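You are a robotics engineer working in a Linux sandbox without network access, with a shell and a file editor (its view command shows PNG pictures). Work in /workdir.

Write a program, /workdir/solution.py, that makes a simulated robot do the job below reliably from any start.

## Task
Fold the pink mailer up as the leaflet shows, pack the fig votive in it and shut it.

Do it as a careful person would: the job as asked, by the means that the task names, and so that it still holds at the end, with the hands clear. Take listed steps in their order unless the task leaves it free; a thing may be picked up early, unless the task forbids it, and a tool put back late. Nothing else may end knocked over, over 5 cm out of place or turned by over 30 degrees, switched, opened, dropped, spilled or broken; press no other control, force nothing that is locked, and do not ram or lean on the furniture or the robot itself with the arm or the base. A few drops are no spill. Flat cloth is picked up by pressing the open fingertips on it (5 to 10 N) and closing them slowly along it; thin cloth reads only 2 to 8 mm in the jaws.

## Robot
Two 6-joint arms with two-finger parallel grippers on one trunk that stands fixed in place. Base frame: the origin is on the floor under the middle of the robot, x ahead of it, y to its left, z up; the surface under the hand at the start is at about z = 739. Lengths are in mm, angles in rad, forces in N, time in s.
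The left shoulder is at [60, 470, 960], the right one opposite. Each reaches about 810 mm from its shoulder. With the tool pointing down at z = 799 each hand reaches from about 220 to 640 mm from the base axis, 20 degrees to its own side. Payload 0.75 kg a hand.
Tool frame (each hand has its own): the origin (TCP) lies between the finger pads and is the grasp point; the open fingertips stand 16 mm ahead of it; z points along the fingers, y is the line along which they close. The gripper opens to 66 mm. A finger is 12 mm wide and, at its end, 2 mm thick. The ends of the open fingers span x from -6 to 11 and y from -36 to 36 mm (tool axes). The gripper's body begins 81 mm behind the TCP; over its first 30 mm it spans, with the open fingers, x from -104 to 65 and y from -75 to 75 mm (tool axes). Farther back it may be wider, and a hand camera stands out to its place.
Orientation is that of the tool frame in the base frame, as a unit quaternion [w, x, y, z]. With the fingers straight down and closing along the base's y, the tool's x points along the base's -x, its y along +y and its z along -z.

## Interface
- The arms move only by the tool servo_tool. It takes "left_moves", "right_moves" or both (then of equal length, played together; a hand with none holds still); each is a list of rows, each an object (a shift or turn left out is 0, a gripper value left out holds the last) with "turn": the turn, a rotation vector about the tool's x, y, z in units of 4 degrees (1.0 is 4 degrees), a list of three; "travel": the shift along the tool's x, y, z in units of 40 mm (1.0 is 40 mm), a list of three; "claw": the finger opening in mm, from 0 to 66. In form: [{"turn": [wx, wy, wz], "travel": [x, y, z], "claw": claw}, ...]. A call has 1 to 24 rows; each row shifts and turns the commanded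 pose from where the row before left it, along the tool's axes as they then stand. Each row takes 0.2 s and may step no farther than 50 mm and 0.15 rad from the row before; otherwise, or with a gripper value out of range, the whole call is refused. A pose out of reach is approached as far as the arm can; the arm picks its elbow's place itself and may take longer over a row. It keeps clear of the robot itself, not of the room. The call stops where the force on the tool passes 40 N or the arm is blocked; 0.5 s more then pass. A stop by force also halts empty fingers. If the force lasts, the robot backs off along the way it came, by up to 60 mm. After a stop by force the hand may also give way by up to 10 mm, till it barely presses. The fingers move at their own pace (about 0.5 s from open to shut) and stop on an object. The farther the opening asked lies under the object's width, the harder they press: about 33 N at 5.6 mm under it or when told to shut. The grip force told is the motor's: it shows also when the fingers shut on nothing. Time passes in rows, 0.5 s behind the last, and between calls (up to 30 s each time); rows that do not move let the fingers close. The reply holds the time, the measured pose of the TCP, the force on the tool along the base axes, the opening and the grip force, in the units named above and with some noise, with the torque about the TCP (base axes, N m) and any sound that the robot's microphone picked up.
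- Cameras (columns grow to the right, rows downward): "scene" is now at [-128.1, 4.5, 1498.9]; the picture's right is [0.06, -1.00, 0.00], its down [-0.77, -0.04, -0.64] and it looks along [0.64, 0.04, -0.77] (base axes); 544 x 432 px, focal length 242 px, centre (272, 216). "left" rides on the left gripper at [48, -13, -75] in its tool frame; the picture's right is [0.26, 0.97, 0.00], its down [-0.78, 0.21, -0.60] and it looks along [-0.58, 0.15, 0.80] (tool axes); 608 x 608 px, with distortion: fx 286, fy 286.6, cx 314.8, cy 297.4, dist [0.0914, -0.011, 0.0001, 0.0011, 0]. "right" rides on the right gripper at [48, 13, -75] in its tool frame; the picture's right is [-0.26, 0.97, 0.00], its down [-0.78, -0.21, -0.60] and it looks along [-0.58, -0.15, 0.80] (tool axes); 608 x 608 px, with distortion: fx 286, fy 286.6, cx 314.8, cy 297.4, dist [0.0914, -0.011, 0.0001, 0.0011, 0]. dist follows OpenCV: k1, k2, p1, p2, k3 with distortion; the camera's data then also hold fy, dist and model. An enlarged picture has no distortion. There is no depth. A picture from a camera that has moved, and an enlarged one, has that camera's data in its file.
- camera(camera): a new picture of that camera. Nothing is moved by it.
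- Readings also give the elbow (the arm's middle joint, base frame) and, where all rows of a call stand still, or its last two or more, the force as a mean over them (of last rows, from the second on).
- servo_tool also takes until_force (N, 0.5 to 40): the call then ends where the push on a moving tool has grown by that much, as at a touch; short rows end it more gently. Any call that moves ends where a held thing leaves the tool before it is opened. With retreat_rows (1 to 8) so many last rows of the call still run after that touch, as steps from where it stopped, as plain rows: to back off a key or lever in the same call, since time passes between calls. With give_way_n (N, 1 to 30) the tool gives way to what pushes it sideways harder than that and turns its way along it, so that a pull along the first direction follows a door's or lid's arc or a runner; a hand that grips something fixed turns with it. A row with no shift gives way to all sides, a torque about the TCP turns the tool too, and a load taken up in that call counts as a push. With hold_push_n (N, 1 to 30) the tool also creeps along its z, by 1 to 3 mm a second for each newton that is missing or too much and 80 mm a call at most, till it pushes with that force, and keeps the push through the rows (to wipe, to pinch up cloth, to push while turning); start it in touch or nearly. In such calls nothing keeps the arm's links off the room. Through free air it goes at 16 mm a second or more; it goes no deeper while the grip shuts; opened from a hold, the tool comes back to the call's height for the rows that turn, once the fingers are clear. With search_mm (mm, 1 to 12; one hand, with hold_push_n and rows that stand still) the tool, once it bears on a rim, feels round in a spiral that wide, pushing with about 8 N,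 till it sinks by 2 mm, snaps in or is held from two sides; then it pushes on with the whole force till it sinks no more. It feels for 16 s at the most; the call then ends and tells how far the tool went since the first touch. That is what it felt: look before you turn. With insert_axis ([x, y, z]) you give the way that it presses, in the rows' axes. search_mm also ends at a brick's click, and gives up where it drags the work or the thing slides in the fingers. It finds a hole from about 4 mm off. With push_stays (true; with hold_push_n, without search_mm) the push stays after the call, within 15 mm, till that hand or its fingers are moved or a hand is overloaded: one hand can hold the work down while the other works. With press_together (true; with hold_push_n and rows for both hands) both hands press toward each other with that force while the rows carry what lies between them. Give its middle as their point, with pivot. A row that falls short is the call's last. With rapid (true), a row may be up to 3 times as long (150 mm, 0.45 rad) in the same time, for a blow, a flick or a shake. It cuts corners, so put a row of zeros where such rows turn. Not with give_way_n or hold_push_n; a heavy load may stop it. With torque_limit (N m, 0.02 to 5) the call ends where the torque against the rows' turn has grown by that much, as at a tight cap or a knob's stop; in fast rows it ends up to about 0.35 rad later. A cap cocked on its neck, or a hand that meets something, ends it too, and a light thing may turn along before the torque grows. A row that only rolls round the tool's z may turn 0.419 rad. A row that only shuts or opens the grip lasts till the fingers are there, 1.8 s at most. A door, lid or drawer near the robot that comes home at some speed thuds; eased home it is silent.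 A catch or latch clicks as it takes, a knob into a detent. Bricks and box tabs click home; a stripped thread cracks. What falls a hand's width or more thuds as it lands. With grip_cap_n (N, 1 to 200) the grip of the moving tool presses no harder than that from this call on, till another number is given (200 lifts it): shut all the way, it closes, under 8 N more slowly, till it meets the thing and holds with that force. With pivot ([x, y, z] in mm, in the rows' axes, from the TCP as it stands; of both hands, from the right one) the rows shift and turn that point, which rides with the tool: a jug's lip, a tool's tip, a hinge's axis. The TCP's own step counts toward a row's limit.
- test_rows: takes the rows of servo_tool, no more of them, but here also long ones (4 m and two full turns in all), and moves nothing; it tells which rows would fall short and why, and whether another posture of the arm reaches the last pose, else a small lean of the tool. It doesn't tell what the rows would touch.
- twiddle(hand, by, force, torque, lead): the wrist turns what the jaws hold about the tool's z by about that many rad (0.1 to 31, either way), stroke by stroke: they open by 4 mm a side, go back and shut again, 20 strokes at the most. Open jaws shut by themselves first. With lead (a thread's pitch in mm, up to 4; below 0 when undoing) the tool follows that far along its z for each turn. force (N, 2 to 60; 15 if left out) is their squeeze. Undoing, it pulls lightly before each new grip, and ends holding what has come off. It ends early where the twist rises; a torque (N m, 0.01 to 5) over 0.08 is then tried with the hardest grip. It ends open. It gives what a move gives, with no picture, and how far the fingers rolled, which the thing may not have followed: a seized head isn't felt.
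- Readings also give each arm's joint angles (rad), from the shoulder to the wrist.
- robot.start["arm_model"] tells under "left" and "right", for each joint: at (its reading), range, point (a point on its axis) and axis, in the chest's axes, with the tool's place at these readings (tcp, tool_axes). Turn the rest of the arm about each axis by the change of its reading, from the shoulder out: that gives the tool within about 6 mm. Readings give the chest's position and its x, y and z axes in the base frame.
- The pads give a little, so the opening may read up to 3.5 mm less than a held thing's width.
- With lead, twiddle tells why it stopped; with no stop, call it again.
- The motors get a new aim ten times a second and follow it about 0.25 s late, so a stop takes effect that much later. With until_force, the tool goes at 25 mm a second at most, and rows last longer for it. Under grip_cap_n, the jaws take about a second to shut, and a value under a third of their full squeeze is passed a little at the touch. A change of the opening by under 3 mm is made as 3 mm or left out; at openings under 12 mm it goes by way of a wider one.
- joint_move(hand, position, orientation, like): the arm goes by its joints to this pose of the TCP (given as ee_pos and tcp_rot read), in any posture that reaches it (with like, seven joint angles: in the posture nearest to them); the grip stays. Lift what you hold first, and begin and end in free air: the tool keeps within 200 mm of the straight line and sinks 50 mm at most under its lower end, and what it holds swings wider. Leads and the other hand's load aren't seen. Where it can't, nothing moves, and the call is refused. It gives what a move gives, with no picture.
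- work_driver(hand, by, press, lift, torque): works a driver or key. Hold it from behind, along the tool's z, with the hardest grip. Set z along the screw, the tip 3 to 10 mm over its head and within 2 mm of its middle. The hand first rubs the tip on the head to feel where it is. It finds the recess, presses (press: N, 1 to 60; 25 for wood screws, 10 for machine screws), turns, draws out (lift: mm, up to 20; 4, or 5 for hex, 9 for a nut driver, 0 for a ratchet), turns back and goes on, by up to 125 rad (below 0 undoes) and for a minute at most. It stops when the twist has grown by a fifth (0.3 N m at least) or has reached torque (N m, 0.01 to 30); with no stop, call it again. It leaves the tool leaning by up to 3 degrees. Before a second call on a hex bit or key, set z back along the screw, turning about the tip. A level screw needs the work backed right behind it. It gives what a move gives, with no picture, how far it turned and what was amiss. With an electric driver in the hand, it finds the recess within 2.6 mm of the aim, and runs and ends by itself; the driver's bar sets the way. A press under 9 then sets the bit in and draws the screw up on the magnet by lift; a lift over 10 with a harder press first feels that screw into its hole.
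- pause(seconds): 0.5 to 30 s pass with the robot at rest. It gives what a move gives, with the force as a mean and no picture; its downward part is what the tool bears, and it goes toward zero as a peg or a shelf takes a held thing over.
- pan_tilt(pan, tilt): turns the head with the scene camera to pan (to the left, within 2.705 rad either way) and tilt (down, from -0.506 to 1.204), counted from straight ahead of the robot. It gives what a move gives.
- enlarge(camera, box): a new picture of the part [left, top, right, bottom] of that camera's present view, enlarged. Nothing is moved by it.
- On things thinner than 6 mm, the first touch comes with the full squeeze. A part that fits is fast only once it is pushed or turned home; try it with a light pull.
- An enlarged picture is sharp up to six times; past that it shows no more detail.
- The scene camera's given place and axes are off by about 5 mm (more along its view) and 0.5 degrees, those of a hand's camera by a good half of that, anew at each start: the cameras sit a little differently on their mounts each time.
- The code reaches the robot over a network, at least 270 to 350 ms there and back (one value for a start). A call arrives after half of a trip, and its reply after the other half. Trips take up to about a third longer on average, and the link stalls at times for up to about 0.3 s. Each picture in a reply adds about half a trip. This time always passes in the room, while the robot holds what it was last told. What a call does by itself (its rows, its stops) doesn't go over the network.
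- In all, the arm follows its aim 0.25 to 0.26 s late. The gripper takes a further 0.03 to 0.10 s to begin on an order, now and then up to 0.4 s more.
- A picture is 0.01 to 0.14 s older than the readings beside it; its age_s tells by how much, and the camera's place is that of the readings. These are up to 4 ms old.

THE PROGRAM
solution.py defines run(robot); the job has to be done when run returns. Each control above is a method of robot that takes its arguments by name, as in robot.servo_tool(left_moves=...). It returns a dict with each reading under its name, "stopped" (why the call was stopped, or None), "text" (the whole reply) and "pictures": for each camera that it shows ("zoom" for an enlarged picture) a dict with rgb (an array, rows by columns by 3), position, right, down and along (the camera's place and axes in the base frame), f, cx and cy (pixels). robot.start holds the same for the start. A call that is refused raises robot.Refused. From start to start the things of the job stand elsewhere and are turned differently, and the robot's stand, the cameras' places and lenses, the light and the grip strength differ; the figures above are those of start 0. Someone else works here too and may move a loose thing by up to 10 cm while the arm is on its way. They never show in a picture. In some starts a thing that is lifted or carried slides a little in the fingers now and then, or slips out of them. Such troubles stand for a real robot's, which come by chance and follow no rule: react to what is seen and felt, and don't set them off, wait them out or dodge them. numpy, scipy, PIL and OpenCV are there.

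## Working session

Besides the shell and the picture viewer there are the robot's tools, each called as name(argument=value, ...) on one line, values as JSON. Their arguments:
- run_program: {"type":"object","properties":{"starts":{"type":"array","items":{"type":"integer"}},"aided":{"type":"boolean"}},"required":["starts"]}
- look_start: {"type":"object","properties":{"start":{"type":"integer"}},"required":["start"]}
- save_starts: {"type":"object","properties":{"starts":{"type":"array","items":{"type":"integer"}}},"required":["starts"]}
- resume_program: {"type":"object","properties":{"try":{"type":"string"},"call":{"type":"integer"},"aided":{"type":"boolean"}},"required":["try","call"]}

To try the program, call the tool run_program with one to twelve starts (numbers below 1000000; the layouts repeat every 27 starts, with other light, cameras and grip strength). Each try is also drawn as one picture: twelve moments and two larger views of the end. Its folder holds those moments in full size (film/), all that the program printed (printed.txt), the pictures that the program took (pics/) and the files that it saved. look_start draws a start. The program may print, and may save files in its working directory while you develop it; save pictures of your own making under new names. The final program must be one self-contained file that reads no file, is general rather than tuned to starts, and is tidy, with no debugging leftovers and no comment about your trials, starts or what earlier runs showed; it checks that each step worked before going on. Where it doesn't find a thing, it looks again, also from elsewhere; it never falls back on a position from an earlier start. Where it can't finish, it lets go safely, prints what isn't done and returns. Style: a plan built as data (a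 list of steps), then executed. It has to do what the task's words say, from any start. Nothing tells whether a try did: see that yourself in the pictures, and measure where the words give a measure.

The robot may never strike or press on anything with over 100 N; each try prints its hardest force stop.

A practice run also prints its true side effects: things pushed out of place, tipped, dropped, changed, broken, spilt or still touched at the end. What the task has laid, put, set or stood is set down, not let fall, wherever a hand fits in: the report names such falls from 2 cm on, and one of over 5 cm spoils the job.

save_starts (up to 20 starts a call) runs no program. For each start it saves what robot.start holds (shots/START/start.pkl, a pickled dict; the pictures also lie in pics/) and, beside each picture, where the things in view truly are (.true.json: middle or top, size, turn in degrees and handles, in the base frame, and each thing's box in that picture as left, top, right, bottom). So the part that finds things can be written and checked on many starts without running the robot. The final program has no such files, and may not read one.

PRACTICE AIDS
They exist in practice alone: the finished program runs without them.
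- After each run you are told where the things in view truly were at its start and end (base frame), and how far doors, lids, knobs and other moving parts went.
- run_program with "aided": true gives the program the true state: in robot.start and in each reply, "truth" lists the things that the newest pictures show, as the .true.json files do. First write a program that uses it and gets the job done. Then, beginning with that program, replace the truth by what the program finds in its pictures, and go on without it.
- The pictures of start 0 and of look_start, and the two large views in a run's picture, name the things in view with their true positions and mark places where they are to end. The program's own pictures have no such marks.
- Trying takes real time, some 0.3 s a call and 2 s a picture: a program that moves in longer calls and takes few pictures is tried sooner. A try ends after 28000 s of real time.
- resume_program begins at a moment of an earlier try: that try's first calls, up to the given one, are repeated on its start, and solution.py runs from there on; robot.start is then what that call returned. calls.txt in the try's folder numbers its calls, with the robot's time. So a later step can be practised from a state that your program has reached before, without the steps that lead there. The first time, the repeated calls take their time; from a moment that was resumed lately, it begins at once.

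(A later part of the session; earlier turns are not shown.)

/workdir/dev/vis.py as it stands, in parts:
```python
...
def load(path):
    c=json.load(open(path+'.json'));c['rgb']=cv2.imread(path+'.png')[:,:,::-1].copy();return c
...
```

```bash
cd /workdir; ls; ls src dev; wc -l src/* dev/*.py; cat src/a_geometry.py
```

```text
__pycache__
dev
geo.py
pics
runs
shots
solution.py
src
start0
summ.py
dev:
an3.py
an4.py
an5.py
an6.py
an7.py
an8.py
an9.py
arm.py
armlib.py
base.py
body.py
cal0.py
cal1.py
cal2.py
cal3.py
cal4.py
cal_s0.py
calviews.pkl
col.py
ctl.py
dry.py
e1.py
e10.py
e11.py
e12.py
e13.py
e2.py
e3.py
e4.py
e5.py
e6.py
e7.py
e8.py
e9.py
exp.py
fing.py
fit0.py
kin.py
mk.sh
ov.py
plan2.py
sheet.py
t1.py
t2.py
t3.py
views.pkl
vis.py

src:
a_geometry.py
b_arm.py
  140 src/a_geometry.py
  248 src/b_arm.py
   14 dev/an3.py
   17 dev/an4.py
   26 dev/an5.py
   37 dev/an6.py
   14 dev/an7.py
   45 dev/an8.py
   33 dev/an9.py
   35 dev/arm.py
   78 dev/armlib.py
   43 dev/base.py
   30 dev/body.py
   43 dev/cal0.py
   22 dev/cal1.py
   29 dev/cal2.py
   25 dev/cal3.py
   20 dev/cal4.py
    1 dev/cal_s0.py
   49 dev/col.py
  103 dev/ctl.py
   25 dev/dry.py
   38 dev/e1.py
   17 dev/e10.py
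   29 dev/e11.py
   28 dev/e12.py
   25 dev/e13.py
   18 dev/e2.py
   24 dev/e3.py
   28 dev/e4.py
   25 dev/e5.py
   20 dev/e6.py
   16 dev/e7.py
   17 dev/e8.py
   29 dev/e9.py
   38 dev/exp.py
   53 dev/fing.py
   56 dev/fit0.py
   28 dev/kin.py
   17 dev/ov.py
   12 dev/plan2.py
   10 dev/sheet.py
    5 dev/t1.py
   11 dev/t2.py
    9 dev/t3.py
   21 dev/vis.py
 1651 total
"""Folds the pink mailer, packs the fig votive in it and shuts it.

The mailer's frame has its origin under the middle of its floor, u to the right, v toward the lid and z up.
Moves for one side are written for the right side and mirrored for the left.
Lengths are in mm, forces in N, couples in N m, and angles in degrees except for the arms' joints.
"""
import re
from collections import namedtuple

import cv2
import numpy as np
from scipy.ndimage import gaussian_filter, map_coordinates
from scipy.optimize import least_squares
from scipy.spatial.transform import Rotation


class Failed(Exception):
    """A step could not be done."""


# ---------------------------------------------------------------- geometry

U, V, Z = np.eye(3)
NONE = np.zeros(3)
SIGN = {'left': -1, 'right': 1}
OTHER = {'left': 'right', 'right': 'left'}
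inv, norm = np.linalg.inv, np.linalg.norm


def sin(degrees):
    return np.sin(np.radians(degrees))


def cos(degrees):
    return np.cos(np.radians(degrees))


def unit(vector):
    return np.asarray(vector, float) / norm(vector)


def pose(position=NONE, axes=np.eye(3)):
    T = np.eye(4)
    T[:3, :3], T[:3, 3] = axes, position
    return T


def spun(vector):
    """The rotation matrix of a rotation vector (rad)."""
    return cv2.Rodrigues(np.array(vector, float))[0]


def spin_of(axes):
    """The rotation vector (rad) of a rotation matrix."""
    return Rotation.from_matrix(axes).as_rotvec()


def turn(axis, degrees, point=NONE):
    """The motion that turns about an axis through a point."""
    R = spun(unit(axis) * np.radians(degrees))
    return pose(point - R @ point, R)


def moved(T, points):
    return np.asarray(points, float) @ T[:3, :3].T + T[:3, 3]


def between(A, B, part):
    return pose(A[:3, 3] + (B[:3, 3] - A[:3, 3]) * part, A[:3, :3] @ spun(spin_of(A[:3, :3].T @ B[:3, :3]) * part))


def apart(A, B):
    """The distance (mm) and the angle (rad) between two poses."""
    return norm(A[:3, 3] - B[:3, 3]), norm(spin_of(A[:3, :3].T @ B[:3, :3]))


def hand_at(position, along, camera, point=NONE):
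    """The pose with the fingers pointing `along`, the camera on the side `camera`, and `point` of the tip at `position`."""
    z = unit(along)
    y = unit(np.cross(z, camera))
    R = np.column_stack([np.cross(y, z), y, z])
    return pose(position - R @ point, R)


def span(first, last, step):
    """Evenly spaced values from first to last, both included, no farther apart than step."""
    return np.linspace(first, last, int(np.ceil(abs(last - first) / step)) + 1)


# ---------------------------------------------------------------- the mailer

CARD = 3.0
WALL_V, WALL_RISE, LID_V, TUCK_V = 56.5, 58.2, 115.7, 225.4
EAR_U, WING_U, OUTER_U, TOP_U, INNER_U, END_U = 84.9, 77.1, 88.3, 147.4, 154.1, 212.0
Panel = namedtuple('Panel', 'parent point axis outline')


def die_cut():
    """The panels of the flat blank, parents first: the crease that joins each to its parent, and its outline."""
    def whole(half):
        return half + [(-u, v) for u, v in half[::-1]]

    def panel(parent, u, v, axis, outline):
        points = np.array([(*corner, CARD / 2) for corner in outline])
        counterclockwise = np.cross(points, np.roll(points, -1, axis=0))[:, 2].sum() > 0
        return Panel(parent, np.array([u, v, CARD / 2]), axis, points if counterclockwise else points[::-1])

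    rim = WALL_V + WALL_RISE
    ear = [(EAR_U, 59.5), (133.5, 59.5), (137, 63), (137, 98), (112, 112.5), (EAR_U, 114)]
    wing = [(WING_U, 118), (90, 119), (103, 128), (127, 163), (127, 201), (WING_U, 218)]
    panels = {
        'floor': panel(None, 0, 0, U, whole([(OUTER_U, -WALL_V), (OUTER_U, WALL_V)])),
        'front wall': panel('floor', 0, -WALL_V, -U, whole([(EAR_U, -rim), (EAR_U, -WALL_V)])),
        'back wall': panel('floor', 0, WALL_V, U, whole([(EAR_U, WALL_V), (EAR_U, LID_V)])),
        'lid': panel('back wall', 0, LID_V, U, whole([(WING_U, LID_V), (WING_U, TUCK_V)])),
        'tuck flap': panel('lid', 0, TUCK_V, U, whole([(73, TUCK_V), (73, 258), (70, 268), (62, 276), (52, 278)])),
    }
    for side, s in SIGN.items():
        for name, parent, u, outline in [
                ('front ear', 'front wall', EAR_U, [(u, -v) for u, v in ear]),
                ('back ear', 'back wall', EAR_U, ear),
                ('lid wing', 'lid', WING_U, wing),
                ('outer wall', 'floor', OUTER_U, [(OUTER_U, -58), (TOP_U, -58), (TOP_U, 58), (OUTER_U, 58)]),
                ('wall top', f'{side} outer wall', TOP_U, [(TOP_U, -54), (INNER_U, -54), (INNER_U, 54), (TOP_U, 54)]),
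                ('inner wall', f'{side} wall top', INNER_U, [(INNER_U, -54), (END_U, -51), (END_U, 51), (INNER_U, 54)])]:
            panels[f'{side} {name}'] = panel(parent, s * u, 0, -s * V, [(s * a, b) for a, b in outline])
    return panels


PANELS = die_cut()


def folded(angles):
    """Where each panel is, as a motion from its place in the flat blank."""
    places = {}
    for name, panel in PANELS.items():
        places[name] = places.get(panel.parent, np.eye(4)) @ turn(panel.axis, angles.get(name, 0), panel.point)
    return places
```

```bash
cd /workdir; cat src/b_arm.py; cat dev/col.py
```

```text
# ---------------------------------------------------------------- the arms

JOINTS = [0, 1, 3, 4, 5, 6]
STIFFNESS = np.array([43, 265, 227, 78, 37, 10.4])      # N m/rad
TIP = pose([3.7, 0, 16])                                # between the fingertips, in the tool's frame
STIR = np.array([1, 1, 1, 2, 2, 3]) * 1e-3              # the least step that is asked of a joint
# Where the tip is to be, the opening, and the force (at a point in the tip's frame) and couple that it is to exert.
Aim = namedtuple('Aim', 'pose claw force point couple', defaults=(None, NONE, NONE, NONE))


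def tool_pose(reply, hand):
    w, x, y, z = reply[f'{hand}_tcp_rot']
    return pose(reply[f'{hand}_ee_pos'], Rotation.from_quat([x, y, z, w]).as_matrix())


class Linkage:
    """The kinematics of one arm, from the robot's own arm model."""

    def __init__(self, start, hand):
        model = start['arm_model'][hand]
        chest = pose(start['chest position'], spun(spin_of(np.transpose(start['chest axes']))))
        self.at, self.range = np.array(model['at'])[JOINTS], np.array(model['range'])[JOINTS]
        self.axes = np.array([unit(chest[:3, :3] @ axis) for axis in np.array(model['axis'])[JOINTS]])
        self.points = moved(chest, np.array(model['point'])[JOINTS])
        self.tool = chest @ pose(model['tcp'], spun(spin_of(np.transpose(model['tool_axes']))))

    def chain(self, q):
        """The tool's pose, and each joint's axis and a point on it."""
        R, shift, axes, points = np.eye(3), NONE, [], []
        for angle, axis, point in zip(q - self.at, self.axes, self.points):
            axes.append(R @ axis)
            points.append(R @ point + shift)
            R = R @ spun(axis * angle)
            shift = points[-1] - R @ point
        return pose(shift, R) @ self.tool, np.array(axes), np.array(points)

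    def forward(self, q):
        return self.chain(q)[0]

    def inverse(self, T, q):
        """The joint angles near q that reach T, and what is left of the error."""
        for _ in range(40):
            tool, axes, points = self.chain(q)
            error = np.r_[T[:3, 3] - tool[:3, 3], 200 * spin_of(T[:3, :3] @ tool[:3, :3].T)]
            if norm(error) < 0.02:
                break
            J = np.hstack([np.cross(axes, tool[:3, 3] - points), 200 * axes]).T
            step = np.linalg.solve(J.T @ J + 25 * np.eye(6), J.T @ error)
            q = np.clip(q + step * min(1, 0.4 / abs(step).max()), *self.range.T)
        return q, norm(error)

    def weight(self, q):
        """The torque of gravity on each joint, from rough masses of the links."""
        tool, axes, points = self.chain(q)
        middles = np.vstack([(points[1:5] + points[2:6]) / 2, moved(tool, [-20, 0, -100])])
        loads = np.outer([0.8, 0.8, 0.4, 0.12, 0.6], -0.00981 * Z)
        return np.array([np.cross(middles - points[j], loads)[max(j - 1, 0):].sum(0) @ axes[j] for j in range(6)])


class Arm:
    """One arm: where its tip truly is, and the command that brings its soft, rubbing joints to an aim."""

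    def __init__(self, start, hand):
        self.hand, self.links = hand, Linkage(start, hand)
        self.offsets, self.stand = np.zeros(6), np.eye(4)
        self.read(start)
        self.command = tool_pose(start, hand)
        self.wanted, self.asked = self.q.copy(), self.q.copy()
        self.heading, self.trim = np.zeros(6), np.zeros(6)
        self.first_weight = self.links.weight(self.q)
        # Each joint rests off its command by a constant, a share of its load and a lag behind its last motion.
        self.lag = np.array([[0, 0, 2.5], [0, 3, 21], [0, 0, 8], [0, 0, 3.5], [0, 0, 4], [0, 0, 4]]) * 1e-3
        doubt = np.array([[3, 0, 1], [8, 1, 3], [8, 1, 3], [5, 0, 1.5], [5, 3, 1.5], [5, 0, 1.5]]) * 1e-3
        self.lag_doubt = np.array([np.diag(row ** 2) for row in doubt])
        self.aim = Aim(self.tip(), self.gap)

    def read(self, reply):
        """Takes the readings; the tool's pose is finer than the joint angles, so it refines them."""
        q = np.array(reply[f'{self.hand}_joint angles'])[JOINTS]
        tool, axes, points = self.links.chain(q)
        told = tool_pose(reply, self.hand)
        J = np.hstack([np.cross(axes, tool[:3, 3] - points) / 0.2, axes / 0.0012]).T
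        error = np.r_[(told - tool)[:3, 3] / 0.2, spin_of(told[:3, :3] @ tool[:3, :3].T) / 0.0012]
        self.q = q + np.linalg.solve(J.T @ J + np.eye(6) / 0.001 ** 2, J.T @ error)
        self.force = np.array(reply[f'{self.hand}_wrist_force'])
        self.gap, self.grip = reply[f'{self.hand}_finger_gap'], reply[f'{self.hand}_grasp_force']

    def tip(self, q=None):
        return self.stand @ self.links.forward((self.q if q is None else q) + self.offsets) @ TIP

    def joints_for(self, T, near):
        q, error = self.links.inverse(inv(self.stand) @ T @ inv(TIP), near + self.offsets)
        return q - self.offsets if error < 1.5 else None

    def posture_for(self, poses):
        """The joint angles at the first pose from which the arm follows all the poses most easily."""
        best = None
        for pitch in (1.2, -0.9):
            for roll in (0, -2, 2):
                qs = [np.r_[self.q[0], 0.4, 1.4, 0, pitch, roll]]
                for T in poses:
                    qs.append(self.joints_for(T, qs[-1]))
                    if qs[-1] is None:
                        break
                else:
                    cost = norm(qs[1] - self.q) + 4 * abs(np.diff(qs[1:], axis=0)).sum() + abs(qs[1][3])
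                    if best is None or cost < best[0]:
                        best = cost, qs[1]
        if best is None:
            raise Failed(f'the {self.hand} hand cannot reach its work')
        return best[1]

    def lag_terms(self, q, heading):
        return np.column_stack([np.ones(6), self.links.weight(q) - self.first_weight, -heading])

    def lead(self, q, heading):
        return q - (self.lag_terms(q, heading) * self.lag).sum(1)

    def learn(self, before):
        """Refines the lag of the joints that have just moved in free air."""
        terms = self.lag_terms(self.q, self.heading)
        self.lag_doubt[:, 0, 0] += 0.0007 ** 2
        for j in np.flatnonzero(((self.q - before) * self.heading > 0.002) & (abs(self.q - self.wanted) < 0.03)):
            doubt, h = self.lag_doubt[j], terms[j]
            gain = doubt @ h / (h @ doubt @ h + 0.003 ** 2)
            self.lag[j] += gain * (self.q[j] - self.asked[j] - h @ self.lag[j])
            self.lag_doubt[j] = doubt - np.outer(gain, h @ doubt)

    def give(self, q, aim):
        """How far the joints give under the aim's load."""
        tool, axes, points = self.links.chain(q + self.offsets)
        levers = np.cross(axes, moved(tool @ TIP, aim.point) - points) / 1000
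        return (levers @ aim.force + axes @ aim.couple) / STIFFNESS

    def order(self, aim, q=None):
        """The command (pose and opening) for an aim."""
        q = self.joints_for(aim.pose, self.wanted) if q is None else q
        if q is None:
            raise Failed(f'the {self.hand} hand cannot reach its work')
        stirs = abs(q - self.wanted) > STIR
        self.heading[stirs], self.wanted[stirs] = np.sign(q - self.wanted)[stirs], q[stirs]
        self.asked[stirs] = self.lead(q, self.heading)[stirs]
        self.aim = aim
        return self.links.forward(self.asked + self.give(q, aim) + self.trim), aim.claw

    def nudge(self):
        """Changes the command so as to make up for what the joints have fallen short."""
        short = self.wanted - self.q
        off = abs(short) > 1.5 * STIR
        onward = off & (np.sign(short) == self.heading)
        self.asked[onward] += 1.1 * short[onward]
        self.asked[off & ~onward] = self.lead(self.wanted, np.sign(short))[off & ~onward]
        self.heading[off] = np.sign(short[off])
        return self.order(self.aim, self.wanted.copy())

    def row(self, goal, claw):
        distance, angle = apart(self.command, goal)
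        goal = between(self.command, goal, min(1, 49 / max(distance, 1e-9), 0.147 / max(angle, 1e-9)))
        step, self.command = inv(self.command) @ goal, goal
        return {'travel': (step[:3, 3] / 40).tolist(), 'turn': (np.degrees(spin_of(step[:3, :3])) / 4).tolist(),
                'claw': float(claw)}


class Rig:
    """Both arms, moved together."""

    def __init__(self, robot):
        self.robot = robot
        self.arms = {hand: Arm(robot.start, hand) for hand in SIGN}
        self.clicks = 0

    def take(self, reply):
        for arm in self.arms.values():
            arm.read(reply)
        self.clicks += len(re.findall(r'\bclicks?\b', reply['text']))
        return reply

    def wait(self, seconds):
        for part in np.diff(span(0, seconds, 30)):
            self.take(self.robot.pause(seconds=float(part)))

    def send(self, orders, **options):
        """Plays a list of commands for each hand. A card that shifts in the jaws stops a call, but not the move."""
        stops = 0
        while any(orders.values()):
            rows = {f'{hand}_moves': [self.arms[hand].row(*order) for order in orders[hand][:24]] for hand in orders}
            reply = self.take(self.robot.servo_tool(**rows, **options))
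            done = 24
            if reply['stopped'] or 'out of reach' in reply['text']:
                stops += 1
                for hand in orders:
                    self.arms[hand].command = tool_pose(reply, hand)
                if stops > 4 or 'left the tool' not in (reply['stopped'] or ''):
                    raise Failed(reply['stopped'] or 'a hand fell short of its aim')
                done = int(re.search(r'row (\d+)', reply['stopped'])[1]) - 1
            orders = {hand: rest[done:] for hand, rest in orders.items()}

    def move(self, ways, step=20, bend=6, rest=1, **options):
        """Takes each hand through its aims, in rows of at most `step` mm and `bend` degrees."""
        orders = {hand: [] for hand in ways}
        for aims in zip(*ways.values()):
            legs, rows = [], 1
            for hand, new in zip(ways, aims):
                old = self.arms[hand].aim
                distance, angle = apart(old.pose, new.pose)
                rows = max(rows, distance / step, np.degrees(angle) / bend, norm(new.force - old.force) / 3)
                legs.append((hand, old, new._replace(claw=old.claw) if new.claw is None else new))
            for part in span(0, 1, 1 / rows)[1:]:
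                for hand, old, new in legs:
                    rest_of_aim = [a + (b - a) * part for a, b in zip(old[1:], new[1:])]
                    orders[hand].append(self.arms[hand].order(Aim(between(old.pose, new.pose, part), *rest_of_aim)))
        self.send({hand: rows + rows[-1:] * rest for hand, rows in orders.items()}, **options)

    def glide(self, hand, aims, within=None, **pace):
        """Moves a hand in free air; with `within`, it is then brought that near its aim."""
        arm = self.arms[hand]
        before, arm.trim = arm.q.copy(), np.zeros(6)
        self.move({hand: aims}, **pace)
        arm.learn(before)
        for _ in range(3 if within else 0):
            if not within < apart(arm.aim.pose, arm.tip())[0] < 12:
                break
            before = arm.q.copy()
            self.send({hand: [arm.nudge()] * 2})
            arm.learn(before)

    def swing(self, hand, aim, then=()):
        """Takes a hand by its joints to an aim, in a posture from which it can go on through the aims `then`."""
        arm = self.arms[hand]
        first, last = arm.wanted.copy(), arm.posture_for([aim.pose] + [later.pose for later in then])
        before, arm.trim = arm.q.copy(), np.zeros(6)
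        aim = aim._replace(claw=arm.aim.claw) if aim.claw is None else aim
        change = abs(last - first)
        rows = max(2, change[:3].sum() / 0.07, change.sum() / 0.14)
        orders = [arm.order(aim, first + (last - first) * part) for part in span(0, 1, 1 / rows)[1:]]
        self.send({hand: orders + orders[-1:]})
        arm.learn(before)
        arm.wanted = arm.joints_for(aim.pose, arm.q)

    def bear(self, hand, aims, gain=0.7, most=14, **pace):
        """Moves a hand against a springy load, and after each aim leans into what it has fallen short, by `most` N at most."""
        arm = self.arms[hand]
        for aim in aims:
            self.move({hand: [aim]}, **pace)
            arm.trim = arm.trim + gain * (arm.wanted - arm.q)
            arm.trim *= min(1, most * 0.55 / max(norm(arm.trim * STIFFNESS * [1, 0.5, 1, 1, 1, 1]), 1e-9))


# clearance checks between hands, card, table and trunk
from scipy.spatial import ConvexHull
def _box(x,y,z): return np.array([(a,b,c) for a in x for b in y for c in z],float)
def hand_parts(hand,gap):
    P={};m=-SIGN[hand]
    for s in (-1,1):
        t=75;a=_box([-1.1,8.5],[gap/2,gap/2+2],[16]);b=_box([-1.1-.342*t,8.5+.226*t],[gap/2+.09*t,gap/2+2+.36*t],[16-t])
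        P['fing%+d'%s]=np.vstack([a,b,_box([-20,20],[gap/2+5,gap/2+35],[-81])])*[1,s,1]
    P['rail']=_box([-20,20],[-75,75],[-81,-100]);P['body']=_box([-30,30],[-35,35],[-95,-200])
    P['cam']=np.vstack([_box([35],[-36,10],[-86]),_box([65],[-36,10],[-64]),_box([50],[-36,10],[-108]),_box([80],[-36,10],[-86])])*[1,m,1]
    P['dummy']=np.vstack([_box([-63,-111],[-22,22],[-96,-134]),_box([-20],[-22,22],[-96,-134])])
    return {k:v-TIP[:3,3] for k,v in P.items()}
def surf(Vx,step=7):
    H=ConvexHull(Vx);out=[]
    for s in H.simplices:
        a,b,c=Vx[s];n=int(max(norm(a-b),norm(a-c),norm(b-c))/step)+1
        out+=[a+(b-a)*i/n+(c-a)*j/n for i in range(n+1) for j in range(n+1-i)]
    return np.unique(np.round(out,1),axis=0)
_pp={}
def panel_pts(n):
    if n not in _pp:
        o=PANELS[n].outline;_pp[n]=surf(np.vstack([o+[0,0,1.5],o-[0,0,1.5]]),5)
    return _pp[n]
def sd(Vx,pts):
    E=ConvexHull(Vx).equations;return (pts@E[:,:3].T+E[:,3]).max(1).min()
BALLS=np.array([[0,35,10,66],[0,-35,10,66],[6,39,-41,83],[6,-39,-41,83],[9,-34,-93,103],[-28,64,-38,54],[-28,-64,-38,54],[3,37,-15,74],[3,-37,-15,74],[4,-17,-111,62.]])
def trunk_gap(T,h):
    W=moved(T,BALLS[:,:3]*[1,-SIGN[h],1]);return (np.hypot(np.maximum(W[:,0]-121,0),np.maximum(W[:,2]-801,0))-BALLS[:,3]).min()
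def clear(hands,B,angles,lim=8,z0=741):
    """hands: {hand:(tip pose in base,gap)}"""
    out=[];PL=folded(angles);H={h:{k:moved(T,v) for k,v in hand_parts(h,g).items()} for h,(T,g) in hands.items()}
    for h in H:
        g=trunk_gap(hands[h][0]@inv(TIP),h)
        if g<lim: out.append((h[0]+' trunk',g))
        for k,v in H[h].items():
            if k[0]!='f' and v[:,2].min()-z0<lim: out.append((h[0]+' %s/table'%k,v[:,2].min()-z0))
            for n in PANELS:
                p=moved(B@PL[n],panel_pts(n))
                if norm(p.mean(0)-v.mean(0))>200: continue
                d=sd(v,p)
                if d<(lim if k[0]!='f' else -2.5): out.append((h[0]+' %s/%s'%(k,n),d))
    if len(H)==2:
        for k,v in H['left'].items():
            p=None
            for j,w in H['right'].items():
                if norm(v.mean(0)-w.mean(0))>190: continue
                p=surf(v,10) if p is None else p;d=sd(w,p)
                if d<lim+7: out.append(('L%s/R%s'%(k,j),d))
    return out
```

View /workdir/start0/pics/000_scene.png

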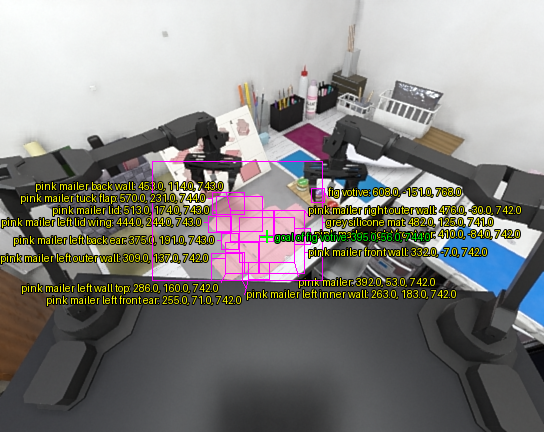

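```bash
cd /workdir; cat dev/base.py dev/exp.py dev/e13.py dev/dry.py dev/mk.sh dev/cal_s0.py dev/sheet.py dev/vis.py; ls pics | head -50; ls runs
```

```text
import numpy as np, cv2, json, pickle
from scipy.spatial.transform import Rotation as Rot
def q2R(q): return Rot.from_quat([q[1],q[2],q[3],q[0]]).as_matrix()
def R2q(R):
    x,y,z,w=Rot.from_matrix(R).as_quat(); return [float(w),float(x),float(y),float(z)]
def rot(axis,deg):
    a=np.array(axis,float); return Rot.from_rotvec(a/np.linalg.norm(a)*np.radians(deg)).as_matrix()
def pose(p,R):
    T=np.eye(4);T[:3,:3]=R;T[:3,3]=p;return T
def frame(z,y):
    z=np.array(z,float);z/=np.linalg.norm(z);y=np.array(y,float);y=y-z*(y@z);y/=np.linalg.norm(y)
    return np.column_stack([np.cross(y,z),y,z])
def rows_to(T0,T1,claw=None,step=30,astep=0.1,n=None):
    p0,R0,p1,R1=T0[:3,3],T0[:3,:3],T1[:3,3],T1[:3,:3]
    rv=Rot.from_matrix(R0.T@R1).as_rotvec()
    if n is None: n=int(max(1,np.ceil(np.linalg.norm(p1-p0)/step),np.ceil(np.linalg.norm(rv)/astep)))
    rows=[];R=R0
    for i in range(n):
        r={'travel':(R.T@(p1-p0)/n/40).tolist(),'turn':(rv/n/np.radians(4)).tolist()}
        if claw is not None: r['claw']=float(claw)
        rows.append(r); R=R@Rot.from_rotvec(rv/n).as_matrix()
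    return rows
class Rec:
    def __init__(s,robot):
        s.r=robot;s.log=[];s.last=dict(robot.start);s.Refused=robot.Refused;s.start=robot.start
        s.log.append(('start',{},s.slim(robot.start)))
    def slim(s,r):
        d=dict(r)
        d['pictures']={k:{**{a:b for a,b in p.items() if a!='rgb'},'png':cv2.imencode('.jpg',p['rgb'][:,:,::-1],[1,96])[1]} for k,p in r.get('pictures',{}).items()}
        return d
    def __getattr__(s,n):
        def f(**k):
            r=getattr(s.r,n)(**k); s.log.append((n,k,s.slim(r))); s.last.update(r); return r
        return f
    def T(s,h): return pose(s.last[h+'_ee_pos'],q2R(s.last[h+'_tcp_rot']))
    def save(s): pickle.dump(s.log,open('log.pkl','wb'))
def truth_box(st):
    for t in st['truth']:
        if t['name']=='pink mailer': return pose([t['centre'][0],t['centre'][1],741.],rot([0,0,1],t['yaw']))
def tool(az,tilt,roll):
    """Tool orientation: pointing down, leaned by tilt toward azimuth az; roll 0 puts the camera (+x) on the side it points away from."""
    R=np.diag([-1.,1,-1])
    return rot([0,0,1],az)@rot([0,1,0],-tilt)@R@rot([0,0,1],roll)
def run(robot):
    r=Rec(robot)
    try:
        b=Bot(r,pose([392,53,741],rot([0,0,1],-45)))
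        for h,a in b.arms.items():
            a.dq=np.array(CAL[h][0]);a.base=np.array(CAL[h][1]);a.mount=np.array(CAL[h][2]);a.aim=a.tip()
        go(b)
    except RuntimeError as e: print('ERR',e)
    finally: r.save()
SHORT={'left':'L','right':'R','front':'f','back':'b','outer':'o','inner':'i','wall':'','ear':'e','top':'t','lid':'lid','wing':'w','tuck':'tuck','flap':''}
def say(b,msg,*hs):
    tr=b.last.get('truth') or [];s=''
    for t in tr:
        if t['name']=='pink mailer':
            p=(inv(b.world)@np.r_[t['centre'],1])[:3];s='box %s %d/%d '%(p.round().astype(int).tolist(),t['yaw']+45,t['tilt'])+s
        if 'now' in t and abs(t['now'])>1: s+=''.join(SHORT[w] for w in t['name'].split()[2:])+'=%.0f '%t['now']
    for h in hs:
        a=b.arms[h];s+='| %s %s e%s F%s'%(h[0],a.tip()[:3,3].round(1).tolist(),(a.tip()-a.aim)[:3,3].round(1).tolist(),a.felt().round().astype(int).tolist())
    print(msg,s)
def snap(b,cam='zoom',half=130):
    if cam!='zoom': return b.take(b.r.camera(camera=cam))
    c=b.r.start['pictures']['scene'];d=(b.world@[0,20,30,1])[:3]-c['position'];z=d@c['along']
    u,v=c['cx']+c['f']*(d@c['right'])/z,c['cy']+c['f']*(d@c['down'])/z;w=half*c['f']/z*1.5
    return b.take(b.r.enlarge(camera='scene',box=[int(u-w),int(v-w*.8),int(u+w),int(v+w*.8)]))
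def P(p,az,tilt,roll): return pose(p,tool(az,tilt,roll))
def F(p,az,tilt,roll,gap,lean=np.eye(3)):
    """Pose that puts the lower finger's inner tip edge at p."""
    R=lean@tool(az,tilt,roll);y=R[:,1]*np.sign(R[2,1]);return pose(np.array(p)+y*gap/2,R)
def low(b,h):
    T=b.arms[h].tip();y=T[:3,1]*np.sign(T[2,1]);return (T[:3,3]-y*b.arms[h].gap/2).round(1).tolist()
def ang(b,name):
    for t in b.last.get('truth') or []:
        if t['name']=='pink mailer '+name: return t.get('now')
def At(p,R,pt=(0,0,0)): return pose(np.array(p)-R@np.array(pt,float),R)
def boxpose(b):
    T={t['name']:np.array(t['centre']) for t in b.last['truth'] if 'centre' in t};c=(inv(b.world)@np.r_[T['pink mailer'],1])[:3]
    y=[t['yaw'] for t in b.last['truth'] if t['name']=='pink mailer'][0]
    return pose([c[0],c[1],0],rot([0,0,1],y+45))
def go(b):
    L=b.L;D=[0,0,-17]
    def X(a,z,gap,v=-53.5): return At([-40,v,z],rot([1,0,0],-a)@tool(0,0,0),[0,gap/2,0])
    b.move(left=[(X(-2.0,100,66),66)],free=True)
    b.goto('left',X(-2.0,30,66));b.goto('left',X(-2.0,10,66))
    L.point=np.array([0,33,0.])
    b.move(left=[(X(-2.0,4.5,66),66),(X(-2.0,4.5,66),66,D)],step=3)
    b.send({'left':[(L.cmd,0)]*4},grip_cap_n=8);L.claw=0
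    for a in [-1.6,-1.2,-.5]: b.move(left=[(X(a,4,60),0,D)],rest=0)
    def s(m): 
        T=L.tip();say(b,'%s f2 %s gap %.1f %.1f F%s'%(m,(T@[0,L.gap/2,0,1])[1:3].round(1),L.gap,b.last['left_grasp_force'],L.force.round()))
    b.move(left=[(X(a,3.5,57),0,D) for a in range(0,51,5)],astep=3);s('50')
    b.move(left=[(X(a,3.5,57),0,D) for a in [45,40,35]]+[(X(35,3.5,66),66,D)]*3+[(X(a,3.5,66),66,D) for a in range(30,-1,-5)]);s('free')
    b.move(left=[(X(0,3.5,50),0,D)],step=3,rest=3);s('regrip')
    b.move(left=[(X(a,3.5,50),0,D) for a in range(0,51,5)],astep=3);s('50')
    b.move(left=[(X(a,3.5,50),0,D) for a in [45,40,35]]+[(X(35,3.5,66),66,D)]*3+[(X(a,3.5,66),66,D) for a in range(30,-1,-5)]);s('free')
    for g in [44,36,28,20,12,4]:
        L.point=np.array([0,g/2,0]);b.move(left=[(X(2,3.5,g),g-3 if g>5 else 0,D)],step=2,opts={'grip_cap_n':20 if g>30 else 200});s('close %d'%g)
    E=[0,0,-5]
    for wait in [0,3,10,30,60,120]:
        b.move(left=[(X(a,3.5,4),0,E) for a in range(0,46,9)],astep=5,rest=0);s('45')
        for i in range(0,wait,30): b.take(b.r.pause(seconds=min(30,wait-i)))
        b.move(left=[(X(a,3.5,4),0,E) for a in range(36,-1,-9)]+[(X(2,3.5,34),34,E)],astep=5,step=4,rest=2);s('  free %d'%wait)
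        b.move(left=[(X(2,3.5,4),0,E)],step=4,rest=2)
    b.move(left=[(X(2,3.5,34),34,E),(X(2,5,34),34),(X(2,90,34),34)],step=8);s('end')
# kinematic dry run of solution.py: the arm simply follows its command
import sys,pickle,numpy as np,runpy,os
from armlib import *
class Dry:
    class Refused(Exception): pass
    def __init__(s,n=0):
        s.start=pickle.load(open(f'/workdir/shots/{n}/start.pkl','rb'));s.K={h:Kin(s.start,h) for h in('left','right')}
        s.q={h:np.array(s.start[h+'_joint angles'])[Kin.J] for h in s.K};s.T={h:s.K[h].fk(s.q[h]) for h in s.K};s.g={h:66 for h in s.K};s.t=0;s.n=0
    def rep(s):
        r={'stopped':None,'text':'','pictures':{},'t':s.t};s.n+=1
        for h in s.K:
            T=s.K[h].fk(s.q[h]);r.update({h+'_ee_pos':T[:3,3].tolist(),h+'_tcp_rot':R2q(T[:3,:3]),h+'_joint angles':np.insert(s.q[h],2,0).tolist(),h+'_wrist_force':[0,0,0],h+'_torque':[0,0,0],h+'_finger_gap':s.g[h],h+'_grasp_force':0})
        return r
    def servo_tool(s,**k):
        for h in s.K:
            for row in k.get(h+'_moves',[]):
                s.T[h]=s.T[h]@pose(np.array(row.get('travel',[0,0,0]))*40,Rot.from_rotvec(np.array(row.get('turn',[0,0,0]))*np.radians(4)).as_matrix());s.g[h]=row.get('claw',s.g[h])
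                q,e=s.K[h].ik(s.T[h],s.q[h])
                if abs(q-s.q[h]).max()>0.4 or abs(q[4])<0.15: print('  ! %s near singular'%h,q.round(2))
                s.q[h]=q
                if trunk_gap(s.T[h],h)<5: print('  ! %s trunk'%h,round(trunk_gap(s.T[h],h),-1))
            s.t+=0.2*len(k.get(h+'_moves',[]))
        return s.rep()
    def __getattr__(s,n): return lambda **k:s.rep()
os.chdir('/tmp');d=Dry();g=runpy.run_path('/workdir/solution.py');G=g['run'].__globals__;G['say']=lambda *a,**k:None;G['ang']=lambda *a:50;G['boxpose']=lambda b:pose([0,float(sys.argv[1]) if sys.argv[1:] else 0,0],np.eye(3));g['run'](d);print('dry ok',d.n,'calls',round(d.t),'s')
cd /workdir/dev; cat base.py arm.py ctl.py cal_s0.py exp.py $1 > ../solution.py; python3 -m py_compile ../solution.py
CAL={'left': ([-0.007336884817461941, 0.0018316334811939606, 0.004498390970369577, 0.0009698183976034356, 0.03626832273972154, -0.03449174125425551], [[0.9999397030234517, 0.010236630661289034, 0.003975136485142922, 0.6355271339690489], [-0.010266335935919446, 0.9999189799368859, 0.007525683253234373, -4.076424993017163], [-0.0038977767793968005, -0.007566039563835351, 0.9999637805348234, 4.420622565597796], [0.0, 0.0, 0.0, 1.0]], [[0.2513024159502896, -0.7757222592846862, -0.5788800153639865, 49.699999999999996], [0.9679085341565531, 0.20165537845020112, 0.14996058765228423, -16.08], [0.00040650271819380715, -0.5979883650978233, 0.8015046786907559, -75.85], [0.0, 0.0, 0.0, 1.0]]), 'right': ([-0.020977428320759627, -0.00040748846852086963, -0.0013296685645606187, 0.05781133193148956, 0.019496732109942714, -0.006585025120549058], [[0.9999095332531354, -0.0029921715258445143, 0.013113817867300296, -8.657916704679394], [0.00291020132635121, 0.9999761380521126, 0.006265305628800318, -5.706625375339463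], [-0.01313225181516495, -0.0062265749768310235, 0.999894381285504, 8.009208952283984], [0.0, 0.0, 0.0, 1.0]], [[-0.24808499315273713, -0.7791341408485529, -0.5756768422792365, 48.65], [0.9687337766895262, -0.19771819424479092, -0.1498745661058803, 8.34], [0.0029506055739607745, -0.5948592322800125, 0.8038244756773586, -72.62], [0.0, 0.0, 0.0, 1.0]])}
import cv2,numpy as np,glob,sys
d=sorted(glob.glob('/workdir/runs/*_start*'))[-1] if len(sys.argv)<2 or sys.argv[1]=='-' else glob.glob('/workdir/runs/%s_*'%sys.argv[1])[0]
f=[x for x in sorted(glob.glob(d+'/pics/*.png')) if '/000_' not in x]
if len(sys.argv)>2: f=eval('f[%s]'%sys.argv[2]) if ':' in sys.argv[2] else [f[int(i)] for i in sys.argv[2].split(',')]
n=len(f);cols=min(n,3 if n<=6 else 4);w=min(608,1600//cols);h=int(w*.8);ims=[]
for x in f:
    im=cv2.imread(x);s=min(w/im.shape[1],h/im.shape[0]);im=cv2.resize(im,None,fx=s,fy=s,interpolation=cv2.INTER_AREA)
    t=np.zeros((h,w,3),np.uint8);t[:im.shape[0],:im.shape[1]]=im[:h,:w];cv2.putText(t,x.split('/')[-1][:-4],(3,16),0,.55,(0,255,0),2);ims.append(t)
while len(ims)%cols: ims.append(ims[0]*0)
cv2.imwrite('/workdir/pics/a.png',np.vstack([np.hstack(ims[i:i+cols]) for i in range(0,len(ims),cols)]))
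import numpy as np,cv2,json,pickle
from base import *
def load(path):
    c=json.load(open(path+'.json'));c['rgb']=cv2.imread(path+'.png')[:,:,::-1].copy();return c
def campose(c): return pose(c['position'],Rot.from_matrix(np.column_stack([c['right'],c['down'],c['along']])).as_matrix())
def proj(c,C,P):
    X=(np.asarray(P,float)-C[:3,3])@C[:3,:3]
    x,y=X[...,0]/X[...,2],X[...,1]/X[...,2]
    if c.get('dist') is not None:
        k1,k2,p1,p2,k3=c['dist'];r2=x*x+y*y;g=1+k1*r2+k2*r2**2+k3*r2**3
        x,y=x*g+2*p1*x*y+p2*(r2+2*x*x),y*g+p1*(r2+2*y*y)+2*p2*x*y
    return np.stack([c['cx']+c['f']*x,c['cy']+c.get('fy',c['f'])*y],-1)
def rect(c,C,z=3,u=(-230,230),v=(-130,290),s=3):
    uu,vv=np.meshgrid(np.arange(u[0],u[1],1/s),np.arange(v[1],v[0],-1/s))
    m=proj(c,C,np.stack([uu,vv,uu*0+z],-1)).astype(np.float32)
    return cv2.remap(c['rgb'],m[...,0],m[...,1],cv2.INTER_CUBIC)
def loadlog(d):
    L=pickle.load(open(d+'/log.pkl','rb'))
    for n,k,r in L:
        for p in r['pictures'].values(): p['rgb']=cv2.imdecode(p['png'],1)[:,:,::-1].copy()
    return L
a.png
b.png
grid0.png
grid1.png
grid2.png
002_start1
004_start0
005_start0
006_start0
007_start0
008_start0
009_start0
010_start0
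011_start0
012_start0
013_start0
014_start0
015_start0
016_start0
017_start0
018_start0
019_start0
020_start0
021_start0
022_start0
023_start0
024_start0
025_start0
026_start0
027_start0
028_start0
029_start0
030_start0
031_start0
032_start0
```

```bash
cd /workdir; ls runs/032_start0 runs/032_start0/film runs/032_start0/pics; cat runs/032_start0/calls.txt | head -20; ls shots/0 shots/0/pics; python3 -c "
import json;d=json.load(open('shots/0/pics/000_scene.true.json'));print(json.dumps(d)[:3500])"; for r in runs/0*; do echo $r $(ls $r/pics | wc -l); done
```

```text
runs/032_start0:
calls.txt
film
film.png
log.pkl
pics
printed.txt
solution.py

runs/032_start0/film:
00_0s.png
01_12s.png
02_30s.png
03_41s.png
04_53s.png
05_67s.png
06_93s.png
07_133s.png
08_173s.png
09_244s.png
10_305s.png
11_346s.png

runs/032_start0/pics:
000_left.json
000_left.png
000_right.json
000_right.png
000_scene.json
000_scene.png
1 3.0 s servo_tool
2 4.7 s servo_tool
3 5.9 s servo_tool
4 7.1 s servo_tool
5 8.3 s servo_tool
6 9.5 s servo_tool
7 10.7 s servo_tool
8 11.9 s servo_tool
9 13.1 s servo_tool
10 15.5 s servo_tool
11 21.9 s servo_tool
12 22.9 s servo_tool
13 23.9 s servo_tool
14 25.0 s servo_tool
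15 30.2 s servo_tool
16 33.8 s servo_tool
17 35.8 s servo_tool
18 41.1 s servo_tool
19 44.7 s servo_tool
20 46.9 s servo_tool
shots/0:
pics
start.pkl

shots/0/pics:
000_left.json
000_left.png
000_left.true.json
000_right.json
000_right.png
000_right.true.json
000_scene.json
000_scene.png
000_scene.true.json
{"time_s": 0.0, "things": [{"name": "pink mailer", "centre": [392.0, 53.0, 742.0], "size": [176.0, 113.0, 3.0], "yaw": -45.0, "tilt": 0, "foot_top_z": [741.0, 744.0], "box": [239, 217, 294, 262]}, {"name": "fig votive", "centre": [608.0, -151.0, 768.0], "size": [52.0, 52.0, 35.0], "yaw": 139.0, "tilt": 0, "foot_top_z": [750.0, 785.0], "box": [311, 188, 324, 202]}, {"name": "pink mailer inside", "top": [395.0, 56.0, 744.0], "size": [132.0, 86.0], "yaw": -45.0}, {"name": "pink mailer left back ear", "centre": [375.0, 191.0, 743.0], "handles": [[358.0, 202.0, 743.0]], "moves": "turns", "axis": [0.71, 0.71, 0.01], "pivot": [394.0, 174.0, 743.0], "now": -0.0, "shut_open": [90.0, 0.0], "box": [221, 233, 238, 249]}, {"name": "pink mailer left lid wing", "centre": [444.0, 244.0, 743.0], "handles": [[438.0, 267.0, 743.0]], "moves": "turns", "axis": [0.71, 0.71, 0.01], "pivot": [457.0, 227.0, 743.0], "now": 0.0, "shut_open": [90.0, 0.0], "box": [208, 216, 231, 232]}, {"name": "pink mailer left outer wall", "centre": [309.0, 137.0, 742.0], "moves": "turns", "axis": [0.71, 0.71, 0.0], "pivot": [330.0, 116.0, 742.0], "now": -0.0, "shut_open": [90.0, 0.0], "box": [225, 242, 258, 273]}, {"name": "pink mailer left wall top", "centre": [286.0, 160.0, 742.0], "moves": "turns", "axis": [0.71, 0.71, 0.0], "pivot": [288.0, 157.0, 742.0], "now": -0.0, "shut_open": [90.0, 0.0], "box": [225, 252, 244, 273]}, {"name": "pink mailer back wall", "centre": [453.0, 114.0, 743.0], "moves": "turns",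 "axis": [0.71, -0.71, 0.0], "pivot": [432.0, 93.0, 742.0], "now": 0.2, "shut_open": [90.0, 0.0], "box": [230, 210, 273, 241]}, {"name": "pink mailer left inner wall", "centre": [263.0, 183.0, 742.0], "handles": [[248.0, 198.0, 742.0]], "moves": "turns", "axis": [0.71, 0.71, 0.0], "pivot": [283.0, 162.0, 742.0], "now": -0.0, "shut_open": [90.0, 0.0], "box": [211, 253, 242, 280]}, {"name": "grey silicone mat", "centre": [482.0, 125.0, 741.0], "size": [473.0, 615.0, 1.0], "yaw": -135.0, "tilt": 1, "foot_top_z": [739.0, 742.0], "box": [152, 161, 321, 280]}, {"name": "pink mailer lid", "centre": [513.0, 174.0, 743.0], "moves": "turns", "axis": [0.71, -0.71, 0.0], "pivot": [474.0, 135.0, 743.0], "now": 0.1, "shut_open": [90.0, 0.0], "box": [216, 196, 262, 231]}, {"name": "pink mailer right front ear", "centre": [410.0, -84.0, 742.0], "handles": [[427.0, -95.0, 742.0]], "moves": "turns", "axis": [-0.71, -0.71, 0.0], "pivot": [391.0, -68.0, 742.0], "now": 0.0, "shut_open": [90.0, 0.0], "box": [294, 228, 310, 244]}, {"name": "pink mailer front wall", "centre": [332.0, -7.0, 742.0], "moves": "turns", "axis": [-0.71, 0.71, 0.0], "pivot": [352.0, 13.0, 742.0], "now": 0.0, "shut_open": [90.0, 0.0], "box": [259, 235, 304, 273]}, {"name": "pink mailer left front ear", "centre": [255.0, 71.0, 742.0], "handles": [[244.0, 87.0, 742.0]], "moves": "turns", "axis": [0.71, 0.71, 0.0], "pivot": [271.0, 52.0, 742.0], "now": 0.0, "shut_open": [90.0, 0.0], "box": [248, 262, 269, 279]}, {"name": "pink mailer tuck flap", "centre": [570.0, 231.0, 744.0], "handles": [[583.0, 244.0, 744.0]], "moves": "turns", "axis": [0.71, -0.71, 0.0], "pivot": [552.0, 212.0, 744.0], "now": -0.0, "shut_open": [90.0, 0.0], "box": [212, 192, 244, 214]}, {"name": "pink mailer right outer wall", "centre": [476.0, -30.0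, 742.0], "moves": "turns", "axis": [-0.71, -0.71, 0.0], "pivot": [455.0, -9.0, 742.0], "now": -0.0, "shut_open": [90.0, 0.0], "box": [274, 210, 304, 234]}]}
runs/002_start1 6
runs/004_start0 18
runs/005_start0 34
runs/006_start0 70
runs/007_start0 6
runs/008_start0 6
runs/009_start0 142
runs/010_start0 6
runs/011_start0 24
runs/012_start0 12
runs/013_start0 16
runs/014_start0 8
runs/015_start0 8
runs/016_start0 8
runs/017_start0 10
runs/018_start0 10
runs/019_start0 10
runs/020_start0 6
runs/021_start0 6
runs/022_start0 6
runs/023_start0 6
runs/024_start0 10
runs/025_start0 10
runs/026_start0 6
runs/027_start0 6
runs/028_start0 6
runs/029_start0 8
runs/030_start0 6
runs/031_start0 6
runs/032_start0 6
```

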